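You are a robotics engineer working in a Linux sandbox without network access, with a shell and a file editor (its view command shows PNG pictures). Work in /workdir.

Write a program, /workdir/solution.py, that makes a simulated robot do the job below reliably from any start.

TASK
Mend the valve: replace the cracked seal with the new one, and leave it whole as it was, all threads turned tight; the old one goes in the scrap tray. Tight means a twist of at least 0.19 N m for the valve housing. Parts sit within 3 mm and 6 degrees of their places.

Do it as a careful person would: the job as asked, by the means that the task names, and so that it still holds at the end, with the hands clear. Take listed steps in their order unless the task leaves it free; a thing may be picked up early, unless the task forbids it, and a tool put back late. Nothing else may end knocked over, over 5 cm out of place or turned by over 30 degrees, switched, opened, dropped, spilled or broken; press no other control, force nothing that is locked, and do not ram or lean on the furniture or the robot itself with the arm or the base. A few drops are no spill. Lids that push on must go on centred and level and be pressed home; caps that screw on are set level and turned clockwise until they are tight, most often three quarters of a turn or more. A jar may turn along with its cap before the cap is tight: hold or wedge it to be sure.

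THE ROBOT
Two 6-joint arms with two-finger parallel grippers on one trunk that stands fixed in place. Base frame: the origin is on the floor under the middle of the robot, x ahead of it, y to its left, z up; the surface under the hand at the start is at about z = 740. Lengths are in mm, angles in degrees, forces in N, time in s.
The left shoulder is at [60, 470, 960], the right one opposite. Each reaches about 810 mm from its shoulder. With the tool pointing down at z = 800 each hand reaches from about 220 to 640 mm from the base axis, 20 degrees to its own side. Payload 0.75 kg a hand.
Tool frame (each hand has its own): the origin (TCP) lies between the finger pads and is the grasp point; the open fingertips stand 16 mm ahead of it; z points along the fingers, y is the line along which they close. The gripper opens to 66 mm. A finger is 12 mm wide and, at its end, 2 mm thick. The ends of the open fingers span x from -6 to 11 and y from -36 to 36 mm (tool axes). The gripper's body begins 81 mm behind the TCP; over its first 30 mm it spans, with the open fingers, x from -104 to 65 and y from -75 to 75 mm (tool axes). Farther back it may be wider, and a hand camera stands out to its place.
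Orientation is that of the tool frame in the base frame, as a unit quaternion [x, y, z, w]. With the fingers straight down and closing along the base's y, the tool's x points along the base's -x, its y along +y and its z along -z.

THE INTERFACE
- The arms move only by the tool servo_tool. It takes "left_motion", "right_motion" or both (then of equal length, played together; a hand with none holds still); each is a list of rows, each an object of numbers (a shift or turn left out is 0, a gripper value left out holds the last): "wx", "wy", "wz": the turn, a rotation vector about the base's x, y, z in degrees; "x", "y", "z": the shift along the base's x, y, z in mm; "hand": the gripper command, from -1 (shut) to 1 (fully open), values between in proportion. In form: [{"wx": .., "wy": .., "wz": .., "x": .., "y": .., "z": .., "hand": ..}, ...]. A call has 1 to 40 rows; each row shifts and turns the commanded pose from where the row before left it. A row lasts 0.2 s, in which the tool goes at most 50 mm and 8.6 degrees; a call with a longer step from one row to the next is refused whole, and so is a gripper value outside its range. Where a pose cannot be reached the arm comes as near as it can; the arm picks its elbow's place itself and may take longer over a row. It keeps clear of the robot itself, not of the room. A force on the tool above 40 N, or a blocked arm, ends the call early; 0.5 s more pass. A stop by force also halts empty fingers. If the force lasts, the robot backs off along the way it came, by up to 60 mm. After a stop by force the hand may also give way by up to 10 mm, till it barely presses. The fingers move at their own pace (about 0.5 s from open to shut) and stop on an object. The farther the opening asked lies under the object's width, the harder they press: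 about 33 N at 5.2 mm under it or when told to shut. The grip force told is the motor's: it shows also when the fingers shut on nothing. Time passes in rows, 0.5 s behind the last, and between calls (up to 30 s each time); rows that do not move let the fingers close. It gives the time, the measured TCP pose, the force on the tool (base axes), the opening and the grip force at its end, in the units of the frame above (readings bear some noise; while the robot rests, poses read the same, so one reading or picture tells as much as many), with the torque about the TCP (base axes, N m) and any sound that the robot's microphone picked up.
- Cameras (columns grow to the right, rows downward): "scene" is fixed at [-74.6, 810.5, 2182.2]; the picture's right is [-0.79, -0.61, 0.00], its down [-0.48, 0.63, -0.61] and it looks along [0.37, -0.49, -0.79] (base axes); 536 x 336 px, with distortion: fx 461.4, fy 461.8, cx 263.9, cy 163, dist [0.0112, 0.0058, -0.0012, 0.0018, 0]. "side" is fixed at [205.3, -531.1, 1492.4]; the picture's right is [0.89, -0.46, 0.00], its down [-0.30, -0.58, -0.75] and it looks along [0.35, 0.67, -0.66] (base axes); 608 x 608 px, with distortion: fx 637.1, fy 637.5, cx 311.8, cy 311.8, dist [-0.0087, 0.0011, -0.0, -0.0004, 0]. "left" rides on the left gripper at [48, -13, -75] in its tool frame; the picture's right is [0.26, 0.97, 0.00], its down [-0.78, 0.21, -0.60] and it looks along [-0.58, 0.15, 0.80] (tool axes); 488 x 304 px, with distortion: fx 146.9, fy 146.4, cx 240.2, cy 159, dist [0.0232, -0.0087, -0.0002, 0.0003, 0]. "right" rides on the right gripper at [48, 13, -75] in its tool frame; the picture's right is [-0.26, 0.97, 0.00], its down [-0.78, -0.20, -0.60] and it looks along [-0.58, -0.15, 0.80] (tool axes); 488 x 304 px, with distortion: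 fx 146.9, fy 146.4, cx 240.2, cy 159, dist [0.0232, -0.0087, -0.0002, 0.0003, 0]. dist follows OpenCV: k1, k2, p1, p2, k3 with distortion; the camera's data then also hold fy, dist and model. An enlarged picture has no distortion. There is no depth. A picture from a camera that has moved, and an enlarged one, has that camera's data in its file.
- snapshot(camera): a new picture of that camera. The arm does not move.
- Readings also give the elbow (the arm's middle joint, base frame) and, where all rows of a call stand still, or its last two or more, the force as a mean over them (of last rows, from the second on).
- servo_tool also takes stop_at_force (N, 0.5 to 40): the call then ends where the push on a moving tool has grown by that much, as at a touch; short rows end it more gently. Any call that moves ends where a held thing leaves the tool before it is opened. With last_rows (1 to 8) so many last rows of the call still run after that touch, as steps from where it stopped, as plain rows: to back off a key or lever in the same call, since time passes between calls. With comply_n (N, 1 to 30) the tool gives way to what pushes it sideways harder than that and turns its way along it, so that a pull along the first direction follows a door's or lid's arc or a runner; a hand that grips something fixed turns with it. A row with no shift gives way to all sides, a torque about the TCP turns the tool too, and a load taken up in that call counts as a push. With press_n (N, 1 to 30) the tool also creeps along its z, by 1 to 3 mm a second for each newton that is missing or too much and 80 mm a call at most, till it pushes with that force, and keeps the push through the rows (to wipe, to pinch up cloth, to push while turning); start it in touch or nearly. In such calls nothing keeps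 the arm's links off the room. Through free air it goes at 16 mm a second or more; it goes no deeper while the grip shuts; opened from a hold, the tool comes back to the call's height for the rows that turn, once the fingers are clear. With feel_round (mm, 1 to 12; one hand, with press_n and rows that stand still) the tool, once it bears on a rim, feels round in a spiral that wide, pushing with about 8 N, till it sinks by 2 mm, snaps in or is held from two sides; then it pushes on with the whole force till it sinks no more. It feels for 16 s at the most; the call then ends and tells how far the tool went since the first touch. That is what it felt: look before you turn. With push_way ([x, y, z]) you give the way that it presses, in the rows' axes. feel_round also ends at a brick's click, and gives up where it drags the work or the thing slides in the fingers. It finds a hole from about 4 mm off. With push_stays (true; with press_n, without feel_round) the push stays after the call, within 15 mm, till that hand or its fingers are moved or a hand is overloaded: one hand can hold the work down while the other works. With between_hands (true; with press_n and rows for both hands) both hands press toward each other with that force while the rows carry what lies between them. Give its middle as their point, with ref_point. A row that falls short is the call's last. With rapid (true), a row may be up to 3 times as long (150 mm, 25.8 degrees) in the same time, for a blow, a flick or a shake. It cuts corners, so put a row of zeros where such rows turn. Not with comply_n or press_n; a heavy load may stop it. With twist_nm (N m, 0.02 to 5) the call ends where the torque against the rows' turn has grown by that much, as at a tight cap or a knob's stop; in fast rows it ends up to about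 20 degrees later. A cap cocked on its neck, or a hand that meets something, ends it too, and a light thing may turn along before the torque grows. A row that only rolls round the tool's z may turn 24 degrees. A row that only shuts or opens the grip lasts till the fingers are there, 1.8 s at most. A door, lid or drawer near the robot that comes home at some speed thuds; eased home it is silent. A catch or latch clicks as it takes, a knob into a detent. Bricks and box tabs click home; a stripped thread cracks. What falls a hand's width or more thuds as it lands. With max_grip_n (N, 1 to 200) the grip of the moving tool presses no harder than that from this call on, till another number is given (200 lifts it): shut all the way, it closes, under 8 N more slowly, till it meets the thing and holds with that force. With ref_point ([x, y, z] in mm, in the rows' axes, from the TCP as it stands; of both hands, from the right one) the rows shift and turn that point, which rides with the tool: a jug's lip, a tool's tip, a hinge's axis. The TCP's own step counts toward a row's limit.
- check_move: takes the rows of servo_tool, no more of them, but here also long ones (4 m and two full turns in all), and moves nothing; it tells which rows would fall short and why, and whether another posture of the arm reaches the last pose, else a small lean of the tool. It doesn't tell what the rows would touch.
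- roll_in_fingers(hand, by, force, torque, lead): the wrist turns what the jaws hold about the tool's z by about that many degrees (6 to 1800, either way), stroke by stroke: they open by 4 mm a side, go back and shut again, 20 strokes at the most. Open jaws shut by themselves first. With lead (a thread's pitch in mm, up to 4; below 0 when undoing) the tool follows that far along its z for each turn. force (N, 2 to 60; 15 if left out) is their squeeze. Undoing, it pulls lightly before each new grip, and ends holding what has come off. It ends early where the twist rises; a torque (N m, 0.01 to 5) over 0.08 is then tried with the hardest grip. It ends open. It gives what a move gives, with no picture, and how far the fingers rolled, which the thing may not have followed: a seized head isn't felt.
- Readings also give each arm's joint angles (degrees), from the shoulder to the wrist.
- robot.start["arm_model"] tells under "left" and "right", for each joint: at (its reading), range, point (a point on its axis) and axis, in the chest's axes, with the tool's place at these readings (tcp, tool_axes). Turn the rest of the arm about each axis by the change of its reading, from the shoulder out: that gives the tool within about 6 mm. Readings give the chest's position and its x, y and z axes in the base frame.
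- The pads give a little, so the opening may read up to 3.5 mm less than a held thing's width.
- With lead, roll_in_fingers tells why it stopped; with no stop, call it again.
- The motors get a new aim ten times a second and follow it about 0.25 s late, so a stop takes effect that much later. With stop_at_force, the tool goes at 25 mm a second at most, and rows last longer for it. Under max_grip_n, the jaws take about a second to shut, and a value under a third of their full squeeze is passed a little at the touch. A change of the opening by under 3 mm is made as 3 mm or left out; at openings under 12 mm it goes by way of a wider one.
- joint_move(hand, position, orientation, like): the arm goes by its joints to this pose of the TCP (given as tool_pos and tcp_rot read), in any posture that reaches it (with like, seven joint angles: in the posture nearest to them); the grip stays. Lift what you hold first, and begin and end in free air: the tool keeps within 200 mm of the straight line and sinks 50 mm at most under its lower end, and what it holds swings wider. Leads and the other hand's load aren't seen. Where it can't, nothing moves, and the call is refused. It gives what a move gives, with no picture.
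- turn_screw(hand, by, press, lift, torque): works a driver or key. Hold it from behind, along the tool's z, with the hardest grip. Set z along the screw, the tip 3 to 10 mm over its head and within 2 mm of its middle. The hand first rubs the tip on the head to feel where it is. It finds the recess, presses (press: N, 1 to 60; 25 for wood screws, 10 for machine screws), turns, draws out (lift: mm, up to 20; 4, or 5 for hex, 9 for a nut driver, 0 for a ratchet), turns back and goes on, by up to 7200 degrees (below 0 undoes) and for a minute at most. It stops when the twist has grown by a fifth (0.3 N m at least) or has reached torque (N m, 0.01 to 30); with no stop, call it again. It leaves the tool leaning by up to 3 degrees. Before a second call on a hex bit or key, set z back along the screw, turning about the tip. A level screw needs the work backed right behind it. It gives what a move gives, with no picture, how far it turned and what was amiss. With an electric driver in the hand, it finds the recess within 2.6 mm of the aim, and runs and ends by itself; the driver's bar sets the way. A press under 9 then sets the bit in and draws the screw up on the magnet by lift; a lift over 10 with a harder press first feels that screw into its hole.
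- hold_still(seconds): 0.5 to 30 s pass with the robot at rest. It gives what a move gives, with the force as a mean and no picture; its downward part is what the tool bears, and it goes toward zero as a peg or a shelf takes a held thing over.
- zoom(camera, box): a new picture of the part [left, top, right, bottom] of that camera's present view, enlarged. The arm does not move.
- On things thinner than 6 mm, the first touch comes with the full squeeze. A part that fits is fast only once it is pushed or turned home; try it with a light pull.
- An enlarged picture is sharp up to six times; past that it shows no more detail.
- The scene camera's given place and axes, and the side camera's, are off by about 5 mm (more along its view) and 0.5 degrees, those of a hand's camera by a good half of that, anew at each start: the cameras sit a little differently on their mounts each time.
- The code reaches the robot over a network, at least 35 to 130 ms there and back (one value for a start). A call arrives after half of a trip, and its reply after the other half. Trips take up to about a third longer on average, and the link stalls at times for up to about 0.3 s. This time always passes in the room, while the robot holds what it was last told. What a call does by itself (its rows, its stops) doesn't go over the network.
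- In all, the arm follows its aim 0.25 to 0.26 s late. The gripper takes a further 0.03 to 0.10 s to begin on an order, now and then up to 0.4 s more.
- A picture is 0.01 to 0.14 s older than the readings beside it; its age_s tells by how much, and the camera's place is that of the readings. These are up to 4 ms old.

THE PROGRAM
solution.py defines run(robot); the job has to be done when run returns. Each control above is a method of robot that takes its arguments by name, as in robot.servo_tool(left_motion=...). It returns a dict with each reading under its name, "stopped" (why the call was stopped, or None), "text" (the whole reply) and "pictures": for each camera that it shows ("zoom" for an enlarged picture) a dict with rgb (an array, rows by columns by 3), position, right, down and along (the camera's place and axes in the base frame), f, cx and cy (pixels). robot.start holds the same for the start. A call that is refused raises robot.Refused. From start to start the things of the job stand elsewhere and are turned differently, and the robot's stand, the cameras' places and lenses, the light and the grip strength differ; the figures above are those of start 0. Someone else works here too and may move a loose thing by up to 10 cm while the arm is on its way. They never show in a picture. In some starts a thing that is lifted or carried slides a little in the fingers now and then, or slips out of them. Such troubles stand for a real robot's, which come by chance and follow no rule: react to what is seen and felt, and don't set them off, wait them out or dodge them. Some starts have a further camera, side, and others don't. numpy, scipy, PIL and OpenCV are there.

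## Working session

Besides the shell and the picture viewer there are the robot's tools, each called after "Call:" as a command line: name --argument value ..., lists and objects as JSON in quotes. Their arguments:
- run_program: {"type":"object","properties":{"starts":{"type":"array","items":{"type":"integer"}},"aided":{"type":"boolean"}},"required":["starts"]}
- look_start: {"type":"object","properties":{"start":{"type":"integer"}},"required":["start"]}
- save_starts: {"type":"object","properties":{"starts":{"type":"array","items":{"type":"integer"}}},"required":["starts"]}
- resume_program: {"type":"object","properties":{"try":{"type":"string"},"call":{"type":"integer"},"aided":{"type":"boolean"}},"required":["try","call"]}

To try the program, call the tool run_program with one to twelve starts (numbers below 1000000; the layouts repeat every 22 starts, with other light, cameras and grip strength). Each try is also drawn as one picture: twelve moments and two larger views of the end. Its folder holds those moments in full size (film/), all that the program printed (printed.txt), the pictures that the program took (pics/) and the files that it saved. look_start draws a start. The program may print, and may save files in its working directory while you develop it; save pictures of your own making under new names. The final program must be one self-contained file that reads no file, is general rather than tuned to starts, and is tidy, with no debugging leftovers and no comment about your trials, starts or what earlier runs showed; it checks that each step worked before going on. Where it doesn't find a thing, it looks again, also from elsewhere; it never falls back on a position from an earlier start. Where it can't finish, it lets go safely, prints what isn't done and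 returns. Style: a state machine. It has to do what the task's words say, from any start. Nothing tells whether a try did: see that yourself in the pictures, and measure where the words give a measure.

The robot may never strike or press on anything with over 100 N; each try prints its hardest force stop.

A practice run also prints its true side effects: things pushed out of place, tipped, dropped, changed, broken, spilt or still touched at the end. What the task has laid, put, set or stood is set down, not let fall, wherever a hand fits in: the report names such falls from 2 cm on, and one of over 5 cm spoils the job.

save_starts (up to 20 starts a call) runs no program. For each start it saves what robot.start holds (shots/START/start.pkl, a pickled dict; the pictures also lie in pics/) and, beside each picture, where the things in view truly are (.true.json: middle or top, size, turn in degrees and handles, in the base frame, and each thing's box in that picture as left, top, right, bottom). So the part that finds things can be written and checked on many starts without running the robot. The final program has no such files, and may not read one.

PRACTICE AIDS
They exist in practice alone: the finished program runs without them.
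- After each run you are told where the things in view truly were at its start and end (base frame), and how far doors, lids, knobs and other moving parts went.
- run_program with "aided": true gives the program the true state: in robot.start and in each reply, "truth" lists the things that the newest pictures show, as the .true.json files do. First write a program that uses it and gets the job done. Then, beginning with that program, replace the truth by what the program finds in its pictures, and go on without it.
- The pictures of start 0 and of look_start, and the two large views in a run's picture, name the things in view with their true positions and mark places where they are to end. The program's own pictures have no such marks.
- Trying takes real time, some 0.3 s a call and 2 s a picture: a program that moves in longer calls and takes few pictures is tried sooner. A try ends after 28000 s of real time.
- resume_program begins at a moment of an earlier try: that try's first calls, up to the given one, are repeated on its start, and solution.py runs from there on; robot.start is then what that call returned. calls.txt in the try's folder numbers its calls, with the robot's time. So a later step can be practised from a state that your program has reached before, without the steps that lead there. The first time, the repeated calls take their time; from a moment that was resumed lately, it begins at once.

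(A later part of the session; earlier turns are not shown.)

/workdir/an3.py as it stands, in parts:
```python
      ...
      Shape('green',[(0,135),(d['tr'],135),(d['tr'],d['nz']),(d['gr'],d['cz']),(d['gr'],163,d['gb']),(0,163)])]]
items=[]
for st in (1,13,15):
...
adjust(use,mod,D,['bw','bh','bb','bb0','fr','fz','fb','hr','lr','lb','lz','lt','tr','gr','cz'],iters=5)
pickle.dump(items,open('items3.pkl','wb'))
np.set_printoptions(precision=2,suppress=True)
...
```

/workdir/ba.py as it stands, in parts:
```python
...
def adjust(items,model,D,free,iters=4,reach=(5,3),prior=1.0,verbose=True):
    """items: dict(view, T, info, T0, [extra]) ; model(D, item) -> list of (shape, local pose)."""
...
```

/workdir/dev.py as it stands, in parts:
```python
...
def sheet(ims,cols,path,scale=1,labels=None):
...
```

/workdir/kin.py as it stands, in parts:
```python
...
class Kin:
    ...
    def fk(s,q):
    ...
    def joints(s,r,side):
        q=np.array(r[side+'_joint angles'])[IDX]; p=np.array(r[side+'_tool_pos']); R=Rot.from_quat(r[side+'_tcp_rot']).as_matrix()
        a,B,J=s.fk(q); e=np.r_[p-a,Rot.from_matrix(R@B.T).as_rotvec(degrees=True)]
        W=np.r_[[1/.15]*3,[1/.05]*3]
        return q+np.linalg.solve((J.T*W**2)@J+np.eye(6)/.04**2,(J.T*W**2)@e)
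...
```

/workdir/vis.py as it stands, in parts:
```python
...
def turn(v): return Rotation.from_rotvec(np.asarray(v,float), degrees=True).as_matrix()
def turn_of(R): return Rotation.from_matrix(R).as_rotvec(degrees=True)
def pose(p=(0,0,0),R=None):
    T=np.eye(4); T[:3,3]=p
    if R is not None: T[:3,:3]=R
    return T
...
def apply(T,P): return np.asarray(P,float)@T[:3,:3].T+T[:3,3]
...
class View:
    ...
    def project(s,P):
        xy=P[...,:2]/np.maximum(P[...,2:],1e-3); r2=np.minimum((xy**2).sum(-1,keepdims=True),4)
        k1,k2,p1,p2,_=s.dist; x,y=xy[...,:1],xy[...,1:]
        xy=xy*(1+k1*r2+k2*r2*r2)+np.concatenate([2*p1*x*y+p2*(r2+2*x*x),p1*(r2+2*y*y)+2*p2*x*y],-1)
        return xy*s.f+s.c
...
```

View /workdir/pics/a.png

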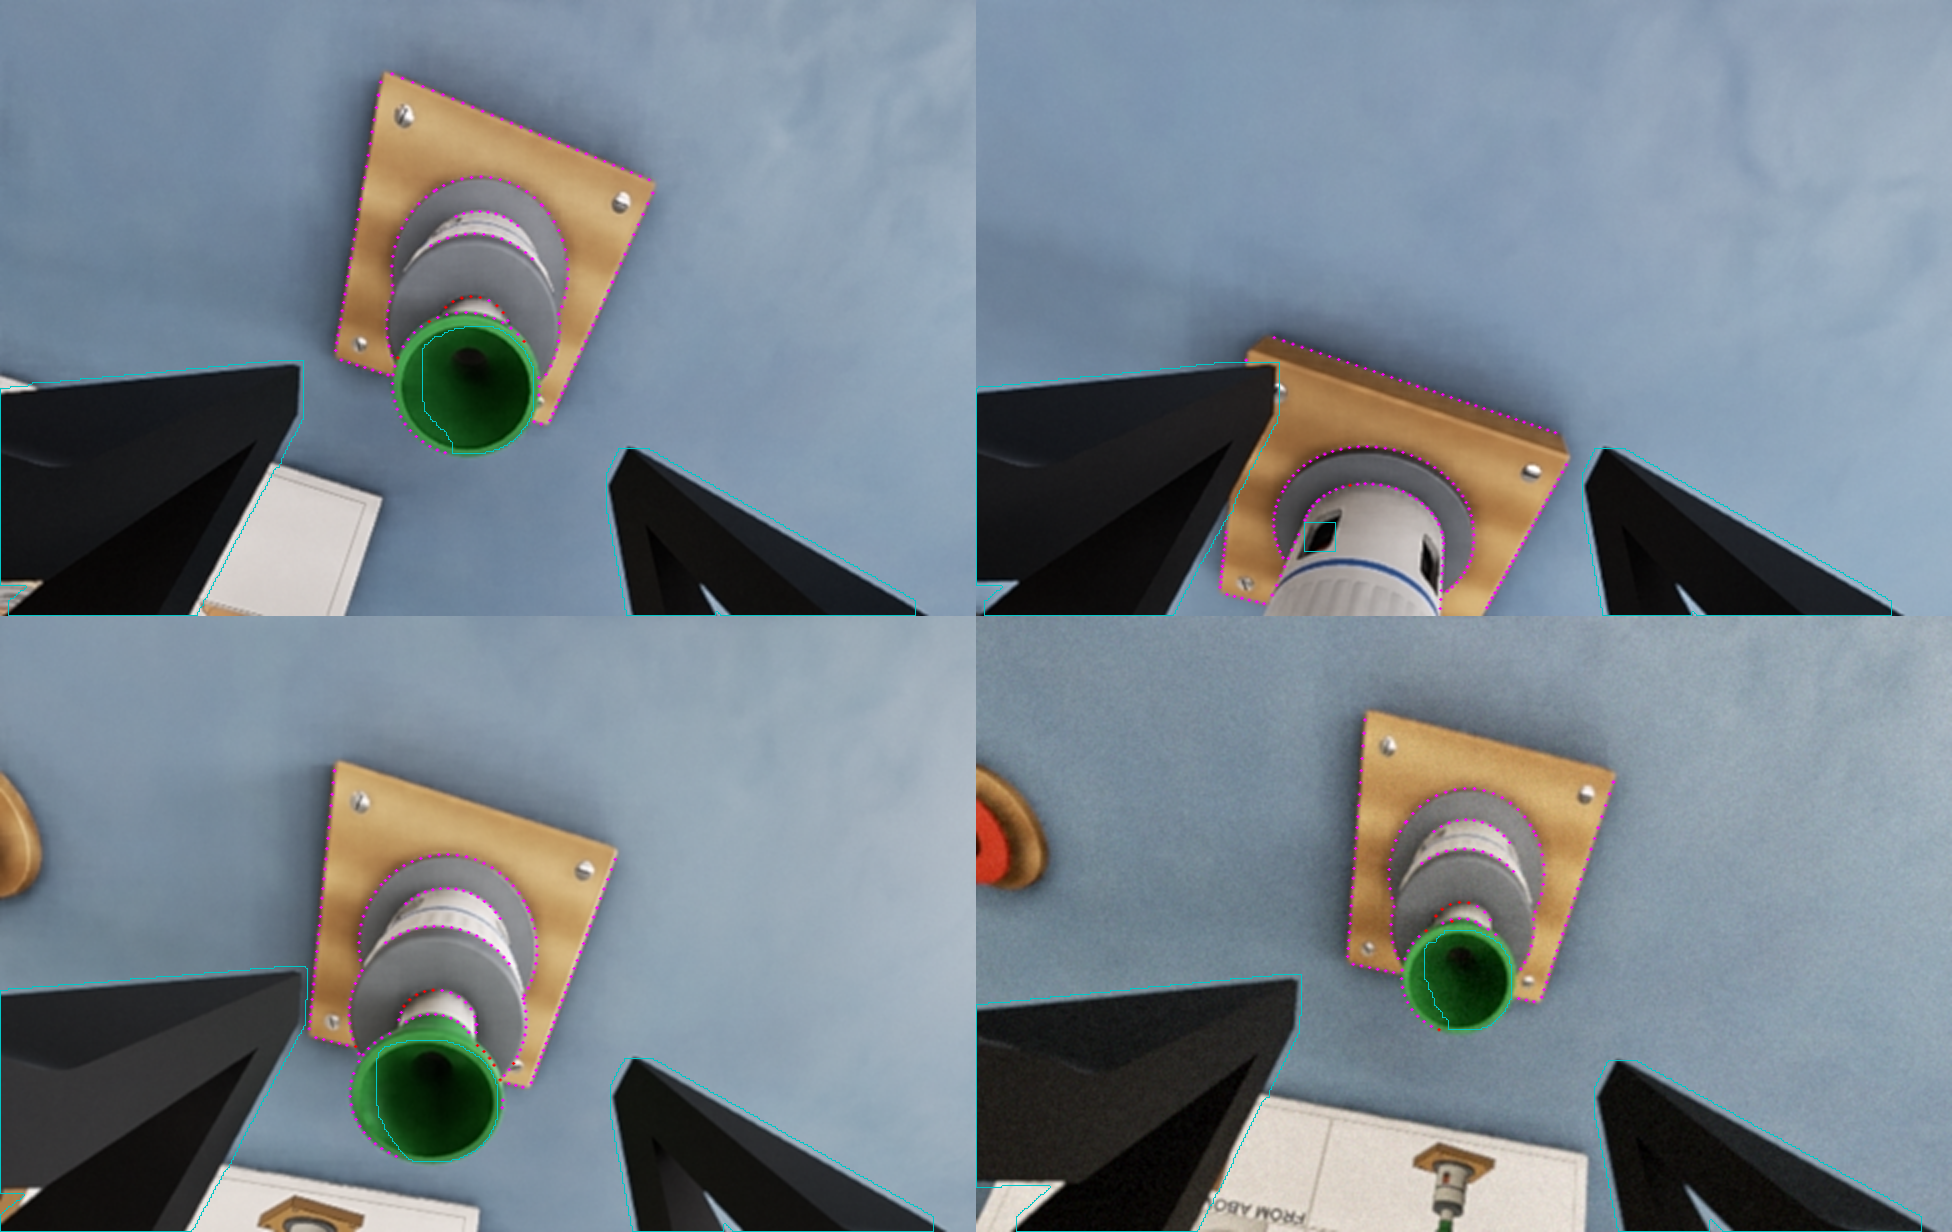

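```bash
cd /workdir; cat > an4.py <<'E'
from ba import *; from kin import *
from scipy.optimize import least_squares
import re
src=open('an3.py').read(); exec(src[src.index('def mod'):src.index('items=[]')])
items=pickle.load(open('items3.pkl','rb'))
D={'bw': 62., 'bh': 19.51, 'bb': 1.72, 'bb0': 0.99, 'fr': 42.1, 'fz': 24.81, 'fb': .8, 'hr': 29.5, 'lr': 29.4, 'lb': 2, 'lz': 102., 'lt': 114., 'tr': 12.6, 'gr': 19.05, 'cz': 159.68,'nz':150,'gb':.8}
adjust(items,mod,D,['bh','bb','bb0','fr','fz','hr','lr','lz','tr','gr','cz'],iters=2)
pickle.dump(items,open('items4.pkl','wb'))
E
python3 an4.py; cat > an5.py <<'E'
from ba import *; from kin import *
from scipy.optimize import least_squares
items=pickle.load(open('items4.pkl','rb'))
np.set_printoptions(precision=2,suppress=True,linewidth=200)
for st in (1,13,15):
    s,log=pickle.load(open(f'runs/006_start{st}/log.pkl','rb')); K=Kin(s,'left')
    mv=[r for t,r in log if t=='move']; zs=[m for m in items if m['st']==st and m['tag']=='zoom']
    data=[]
    for r,m in zip(mv,zs):
        q=K.joints(r,'left'); Tt=pose(r['left_tool_pos'],Rot.from_quat(r['left_tcp_rot']).as_matrix())
        data.append((q,inv(Tt)@m['view'].read,m['W']@inv(m['T'])))
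    X=np.mean([d[1] for d in data],0); print('cam in tool',X[:3,3],np.std([d[1][:3,3] for d in data],0))
    def grav(q):
        p,R,J=K.fk(q); g=J[2]*180/np.pi/500; return g
    def res(x,mode):
        out=[]
        for q,Xi,C in data:
            dq=x[:6].copy()
            if 'g' in mode: dq=dq+x[12:18]*grav(q)
            if 's' in mode: dq=dq+x[18:24]*(q-data[1][0])/30
            p,R,_=K.fk(q+dq); p0,R0,_=K.fk(q)
            T=pose(p,R)@pose(x[6:9],turn(x[9:12]))@Xi
            if 'b' in mode: T=pose(x[24:27],turn(x[27:30]))@T
            out.append(np.r_[(T[:3,3]-C[:3,3])/.3,turn_of(T[:3,:3]@C[:3,:3].T)/.08])
        return np.r_[np.ravel(out),x/sig]
    for mode,sr in (('',.3),('',3),('g',.3),('g',3),('gs',.3),('gs',3),('gsb',3)):
        sig=np.r_[[3]*6,[3 if sr<1 else 8]*3,[sr]*3,[1]*6,[.5]*6,[5]*3,[1]*3]
        x=least_squares(res,np.zeros(30),args=(mode,)).x; e=res(x,mode)[:-30].reshape(-1,6)*[.3,.3,.3,.08,.08,.08]
        print(st,mode,sr,'rms',np.sqrt((e**2).mean(0)),'dq',x[:6],'cam',x[6:12],x[12:18] if 'g' in mode else '',x[18:24] if 's' in mode else '')
E
python3 an5.py
```

```text
0 [0.931 0.276] {'bh': 19.63, 'bb': 1.37, 'bb0': 1.09, 'fr': 42.09, 'fz': 25.59, 'hr': 29.47, 'lr': 29.3, 'lz': 101.94, 'tr': 12.69, 'gr': 18.98, 'cz': 159.3}
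1 [0.936 0.255] {'bh': 19.67, 'bb': 1.37, 'bb0': 1.15, 'fr': 42.09, 'fz': 25.66, 'hr': 29.47, 'lr': 29.28, 'lz': 101.9, 'tr': 12.77, 'gr': 18.95, 'cz': 159.13}
cam in tool [ 48.74 -12.59 -74.84] [0.18 0.22 0.16]
1  0.3 rms [0.45 0.4  0.5  0.12 0.07 0.06] dq [-1.2   0.37 -0.45  2.62  0.84  1.42] cam [ 1.94  1.73 -2.14  0.03  0.08 -0.01]  
1  3 rms [0.45 0.39 0.5  0.12 0.07 0.06] dq [-1.19  0.37 -0.45  2.62  0.84  0.72] cam [ 1.97  1.71 -2.16  0.03  0.08 -0.72]  
1 g 0.3 rms [0.41 0.42 0.35 0.1  0.1  0.06] dq [-1.2   0.84 -0.23  2.64  0.79  1.4 ] cam [ 1.98  1.77 -2.7   0.01  0.06 -0.01] [-0.    0.44  0.34 -1.04  0.81  0.  ] 
1 g 3 rms [0.41 0.42 0.35 0.1  0.1  0.06] dq [-1.2   0.84 -0.23  2.64  0.79  0.71] cam [ 2.01  1.75 -2.73  0.01  0.06 -0.71] [ 0.    0.45  0.34 -1.03  0.82  0.  ] 
1 gs 0.3 rms [0.31 0.3  0.27 0.07 0.06 0.06] dq [-1.17 -0.18 -0.55  2.59  1.21  1.45] cam [ 2.1   2.04 -1.18  0.05  0.05 -0.01] [ 0.   -0.68  0.54 -0.29 -1.57 -0.  ] [-0.07  0.2   0.39 -0.24  0.48 -0.01]
1 gs 3 rms [0.31 0.3  0.27 0.07 0.06 0.06] dq [-1.17 -0.17 -0.55  2.59  1.21  0.73] cam [ 2.13  2.02 -1.21  0.04  0.05 -0.73] [-0.   -0.68  0.55 -0.28 -1.57 -0.  ] [-0.07  0.2   0.39 -0.24  0.48 -0.01]
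1 gsb 3 rms [0.18 0.2  0.16 0.06 0.04 0.06] dq [-1.46 -0.06  0.14  2.52  1.    0.89] cam [ 2.4   1.76  1.35 -0.02 -0.01 -0.89] [ 0.    0.06 -0.06 -0.25 -1.7   0.  ] [ 0.19  0.36  0.22 -0.3   0.3   0.01]
cam in tool [ 48.44 -12.48 -74.82] [0.18 0.22 0.17]
13  0.3 rms [0.35 0.52 0.51 0.16 0.1  0.06] dq [-1.14  0.6  -0.87  2.08  1.6  -1.61] cam [ 0.06  1.34 -0.87 -0.04 -0.2   0.02]  
13  3 rms [0.35 0.52 0.51 0.16 0.1  0.06] dq [-1.14  0.6  -0.87  2.08  1.6  -0.81] cam [ 0.03  1.34 -0.88 -0.04 -0.21  0.81]  
13 g 0.3 rms [0.35 0.57 0.4  0.14 0.1  0.07] dq [-1.15  1.03 -0.89  2.11  1.54 -1.64] cam [ 0.01  1.35 -1.43 -0.07 -0.23  0.02] [ 0.    0.47 -0.13 -1.5   1.68 -0.  ] 
13 g 3 rms [0.35 0.57 0.4  0.14 0.1  0.07] dq [-1.16  1.04 -0.89  2.11  1.54 -0.83] cam [-0.02  1.36 -1.45 -0.07 -0.24  0.83] [-0.    0.47 -0.13 -1.5   1.69 -0.  ] 
13 gs 0.3 rms [0.3  0.33 0.37 0.1  0.09 0.08] dq [-1.12  0.23 -0.94  2.07  1.78 -1.61] cam [ 0.4   1.57 -0.98 -0.04 -0.24  0.02] [-0.   -0.6   0.3  -0.31 -0.71  0.  ] [-0.31  0.02  0.31 -0.28  0.49 -0.05]
13 gs 3 rms [0.3  0.33 0.37 0.1  0.09 0.08] dq [-1.12  0.23 -0.94  2.07  1.78 -0.81] cam [ 0.37  1.58 -1.01 -0.04 -0.24  0.82] [-0.   -0.59  0.31 -0.31 -0.72  0.  ] [-0.31  0.02  0.3  -0.28  0.49 -0.05]
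13 gsb 3 rms [0.18 0.2  0.2  0.06 0.07 0.05] dq [-0.63 -1.27  0.94  1.92  1.68 -0.68] cam [ 0.75  1.41  0.41 -0.08 -0.4   0.68] [ 0.    0.23  0.42 -0.26 -1.41  0.  ] [ 0.21  0.33  0.   -0.31  0.16  0.01]
cam in tool [ 48.12 -13.24 -74.84] [0.26 0.27 0.22]
15  0.3 rms [0.92 1.05 1.71 0.15 0.13 0.1 ] dq [-0.24 -2.3   2.55  1.46 -3.19 -3.63] cam [ 4.05 -0.92  2.98 -0.01 -0.04  0.04]  
15  3 rms [0.92 1.05 1.71 0.15 0.13 0.1 ] dq [-0.24 -2.31  2.55  1.46 -3.19 -1.83] cam [ 4.09 -0.8   3.   -0.01 -0.04  1.84]  
15 g 0.3 rms [1.04 0.91 1.06 0.12 0.17 0.11] dq [-0.25 -4.99  3.23  1.4  -2.97 -3.64] cam [ 3.73 -1.26  5.26  0.03 -0.    0.04] [ 0.   -2.37  1.12 -3.44 -1.14  0.  ] 
15 g 3 rms [1.04 0.91 1.06 0.12 0.17 0.11] dq [-0.25 -5.    3.23  1.4  -2.97 -1.84] cam [ 3.77 -1.15  5.32  0.03 -0.    1.84] [-0.   -2.38  1.12 -3.45 -1.16  0.  ] 
15 gs 0.3 rms [0.66 0.64 0.96 0.13 0.15 0.08] dq [-0.33 -0.65  2.47  1.45 -3.57 -3.73] cam [ 3.22 -1.91  3.69 -0.02  0.01  0.04] [ 0.    1.96 -1.54 -0.33  0.68  0.  ] [ 0.32  0.44 -0.53 -0.53 -0.46 -0.05]
15 gs 3 rms [0.66 0.64 0.96 0.13 0.15 0.08] dq [-0.33 -0.65  2.44  1.45 -3.55 -1.89] cam [ 3.28 -1.82  3.8  -0.02  0.01  1.89] [ 0.    1.96 -1.58 -0.33  0.69  0.  ] [ 0.33  0.46 -0.52 -0.53 -0.46 -0.05]
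15 gsb 3 rms [0.23 0.43 0.58 0.09 0.11 0.1 ] dq [ 3.35 -2.9   0.38  1.01 -2.43 -1.72] cam [ 2.23 -1.71 -4.73 -0.2  -0.05  1.72] [ 0.   -0.63  0.75  0.12 -0.42  0.  ] [-0.26  0.22  0.1   0.25  0.02 -0.1 ]
```

```bash
cd /workdir; python3 -c "
from dev import *
s,log=pickle.load(open('runs/006_start13/log.pkl','rb'))
f=[r['pictures']['left']['rgb'] for t,r in log if t=='fingers']
print([r['left_gripper_width'] for t,r in log if t=='move'][-6:])
ims=[]
for i in (0,2):
    im=cv2.resize(((f[i]/255.)**.5*255).astype(np.uint8),None,fx=3,fy=3,interpolation=cv2.INTER_CUBIC)[270:].copy()
    for x in range(0,488,20): cv2.line(im,(x*3,0),(x*3,8),(255,0,0),1); cv2.putText(im,str(x),(x*3,20),0,.35,(255,0,0))
    for y in range(100,304,20): cv2.line(im,(0,y*3-270),(8,y*3-270),(255,0,0),1); cv2.putText(im,str(y),(10,y*3-270),0,.35,(255,0,0))
    ims.append(im)
sheet(ims,1,'pics/a.png')
"
```

```text
[66.1, 66.1, 49.9, 33.1, 17.1, 0.0]
```

View /workdir/pics/a.png

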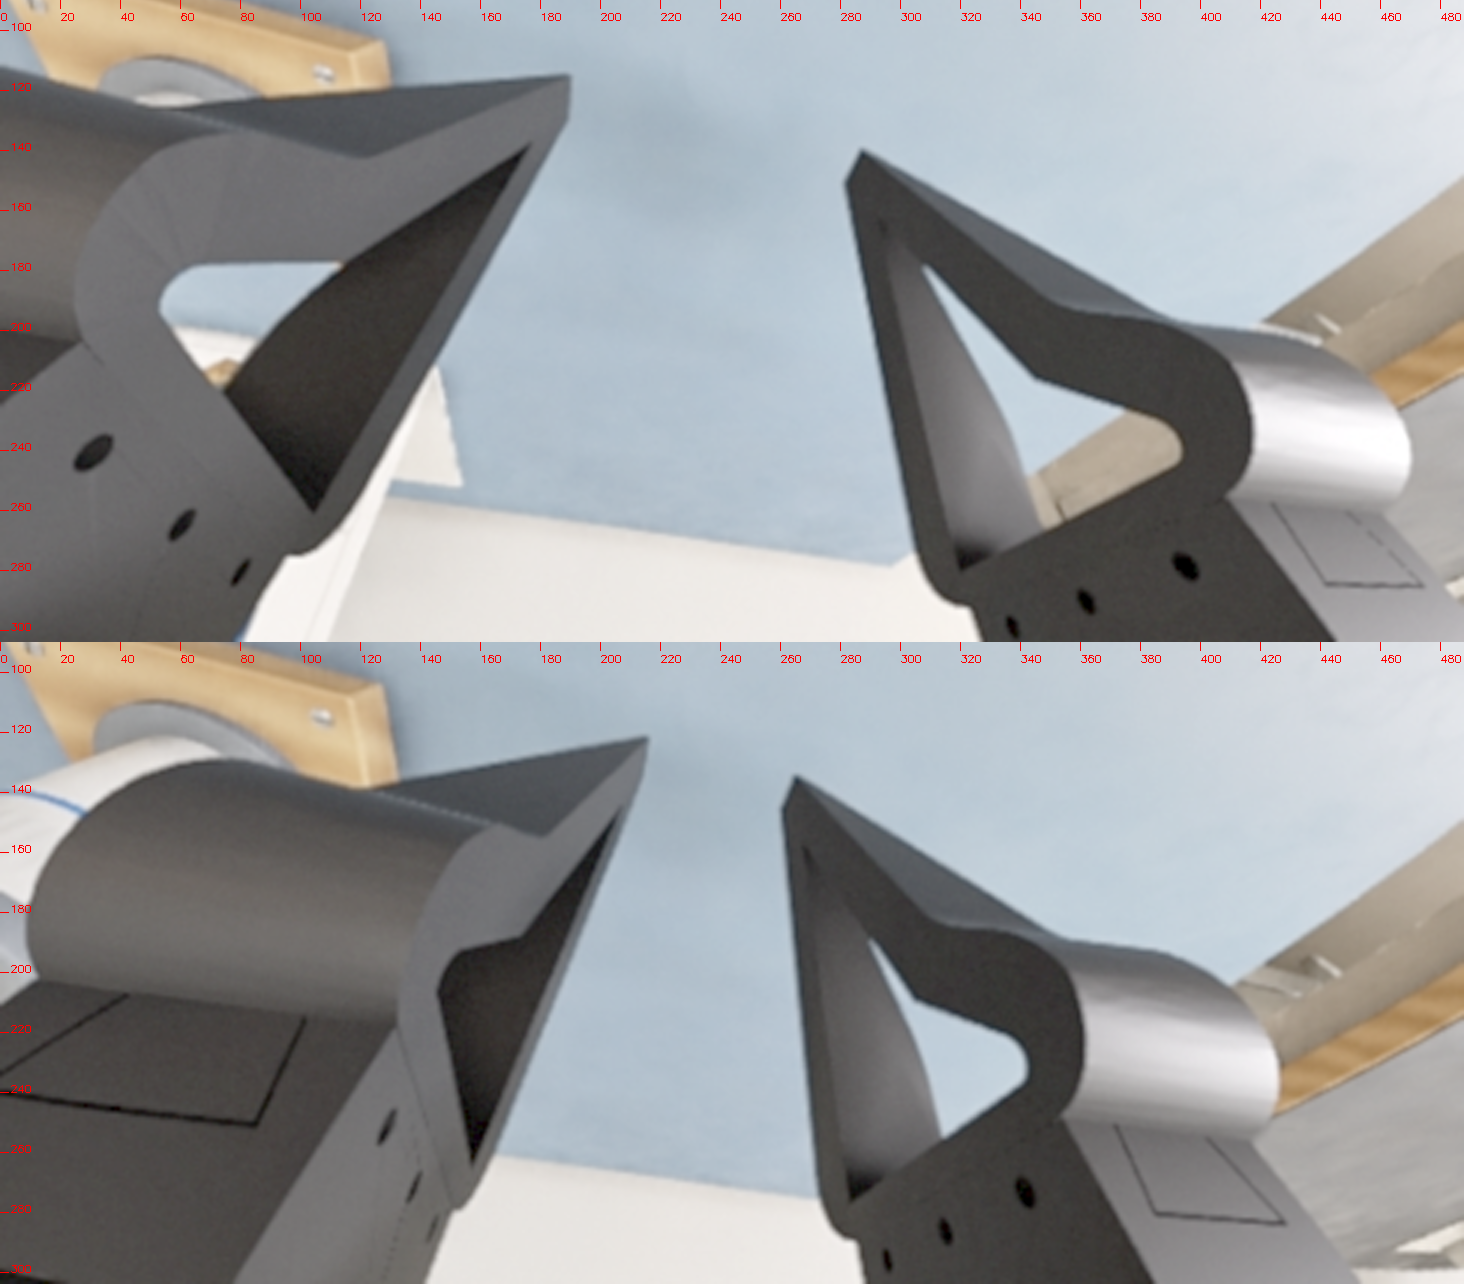

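```bash
cd /workdir; cat > an6.py <<'E'
from ba import *; from kin import *
from scipy.optimize import least_squares
np.set_printoptions(precision=2,suppress=True,linewidth=200)
s,log=pickle.load(open('runs/006_start13/log.pkl','rb'))
v=View([r['pictures']['left'] for t,r in log if t=='fingers'][0]); r=[r for t,r in log if t=='move'][-5]
X=inv(pose(r['left_tool_pos'],Rot.from_quat(r['left_tcp_rot']).as_matrix()))@v.read
obs=dict(a=[(190,115),(287.3,139.7),(216,121.7),(265,134.3)],b=[(189.7,130),(281.7,151),(215,132.7),(260.3,146)],
 e=[(111.7,264),(306.7,280),(157.7,269.3),(273.3,277.7)],k=[(122.7,142.7),(351.7,190),(181.7,155.3),(311.7,182)],
 n=[(25,188.3),(417.3,235),(132.7,212.7),(361.7,224.3)],no=[None,(470,241.7),(9,184.3),(426.3,234.3)],
 h=[(176.3,138),(293,163),(207,143.5),(268,157.5)],hb=[(104.7,260.7),(320,280),(158,265),(283,276)],
 kn=[(26.7,204),(408.7,255.7),(132.5,218.5),(353.5,248.5)],ko=[None,(465,259.5),(13,202.5),(417.5,256)],
 o=[(56,126),(393,197.5),(122,139),(355,189)])
cfg=[(-1,66.1),(1,66.1),(-1,33.1),(1,33.1)]
def res(x):
    out=[]; Xi=inv(pose([0,x[0],0])@X)
    for i,(k,o) in enumerate(obs.items()):
        p=x[1+3*i:4+3*i]
        for (sg,w),u in zip(cfg,o):
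            if u: out.append((v.project(apply(Xi,[p[0],sg*(w/2+p[1]),p[2]]))-u)*(.1 if k=='o' else 1))
    return np.ravel(out)
f=least_squares(res,np.r_[0,[0,0,-10]*len(obs)]); print(f.x[0],np.abs(f.fun).max(),X)
for i,k in enumerate(obs): print(k,f.x[1+3*i:4+3*i])
E
python3 an6.py
```

```text
1.2837148747760598 11.452779486561838 [[  0.26  -0.78  -0.58  48.73]
 [  0.97   0.21   0.15 -12.5 ]
 [  0.    -0.6    0.8  -74.7 ]
 [  0.     0.     0.     1.  ]]
a [ 8.78  0.19 15.59]
b [ 0.29 -0.51 13.92]
e [-28.62   8.65 -52.8 ]
k [ 19.53   5.07 -38.36]
n [ 22.45   7.51 -57.76]
no [ 23.29  26.35 -57.26]
h [ 2.4   1.99 -2.63]
hb [-16.3    6.65 -55.45]
kn [ 19.07   7.59 -59.15]
ko [ 20.23  25.1  -59.64]
o [ 21.    20.55 -38.93]
```

```bash
cd /workdir; cat >> an6.py <<'E'
print(f.fun.round(1))
for k,o in obs.items():
    for sg,idx in ((-1,(0,2)),(1,(1,3))):
        if any(o[i] is None for i in idx): continue
        g=least_squares(lambda p:np.ravel([v.project(apply(inv(pose([0,1.3,0])@X),[p[0],sg*(cfg[i][1]/2+p[1]),p[2]]))-o[i] for i in idx]),[0,0,-10])
        print(k,sg,g.x,np.abs(g.fun).max().round(1))
E
python3 an6.py | tail -28
```

```text
h [ 2.4   1.99 -2.63]
hb [-16.3    6.65 -55.45]
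kn [ 19.07   7.59 -59.15]
ko [ 20.23  25.1  -59.64]
o [ 21.    20.55 -38.93]
[ -0.2   0.4   0.1  -0.3   0.    0.2  -0.   -0.4  -0.3  -1.1   0.1  -0.6  -0.3   2.1  -0.3  -0.6   0.8   0.1  -0.1   1.3  -0.1  -1.4   0.7   0.5  -1.2   0.2   0.1  -0.1   0.3  -0.1  -1.3  -0.6   0.8
  -3.5  -0.9   8.9   1.4 -11.5  -2.   11.1  -0.4   5.7   1.4  -8.   -1.4   7.    0.3  -0.6   0.    0.1  -0.2   0.6   0.1   0.1  -0.1  -0.4   0.1   0.1  -0.   -0.   -0.4   0.4   0.6   0.2   0.6   0.1
  -0.5  -0.   -0.   -0.2  -1.    1.8   0.4  -1.3   1.    0.4  -0.3  -0.   -0.1  -0.2   0.1   0.1  -0.2  -0.1]
a -1 [ 8.65  0.24 16.35] 0.1
a 1 [ 8.42  0.41 15.87] 0.0
b -1 [-0.71 -0.29 16.53] 1.6
b 1 [-0.81  0.21 15.05] 0.0
e -1 [-27.14   8.2  -53.42] 0.7
e 1 [-26.88   7.61 -52.98] 0.5
k -1 [ 18.92   5.37 -37.51] 0.3
k 1 [ 18.48   6.71 -37.2 ] 0.1
n -1 [ 21.62   7.28 -58.62] 4.5
n 1 [ 24.     8.05 -56.04] 0.8
no 1 [ 24.14  27.45 -55.89] 0.5
h -1 [ 2.7   1.88 -3.16] 0.6
h 1 [ 2.53  1.88 -2.77] 0.0
hb -1 [-16.47   6.63 -55.46] 0.2
hb 1 [-17.02   7.22 -55.17] 0.2
kn -1 [ 19.39   7.36 -59.31] 0.0
kn 1 [ 18.65   8.1  -58.95] 0.1
ko 1 [ 21.51  22.78 -60.05] 0.9
o -1 [ 19.36  22.59 -36.46] 0.3
o 1 [ 20.29  22.06 -38.64] 0.3
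```

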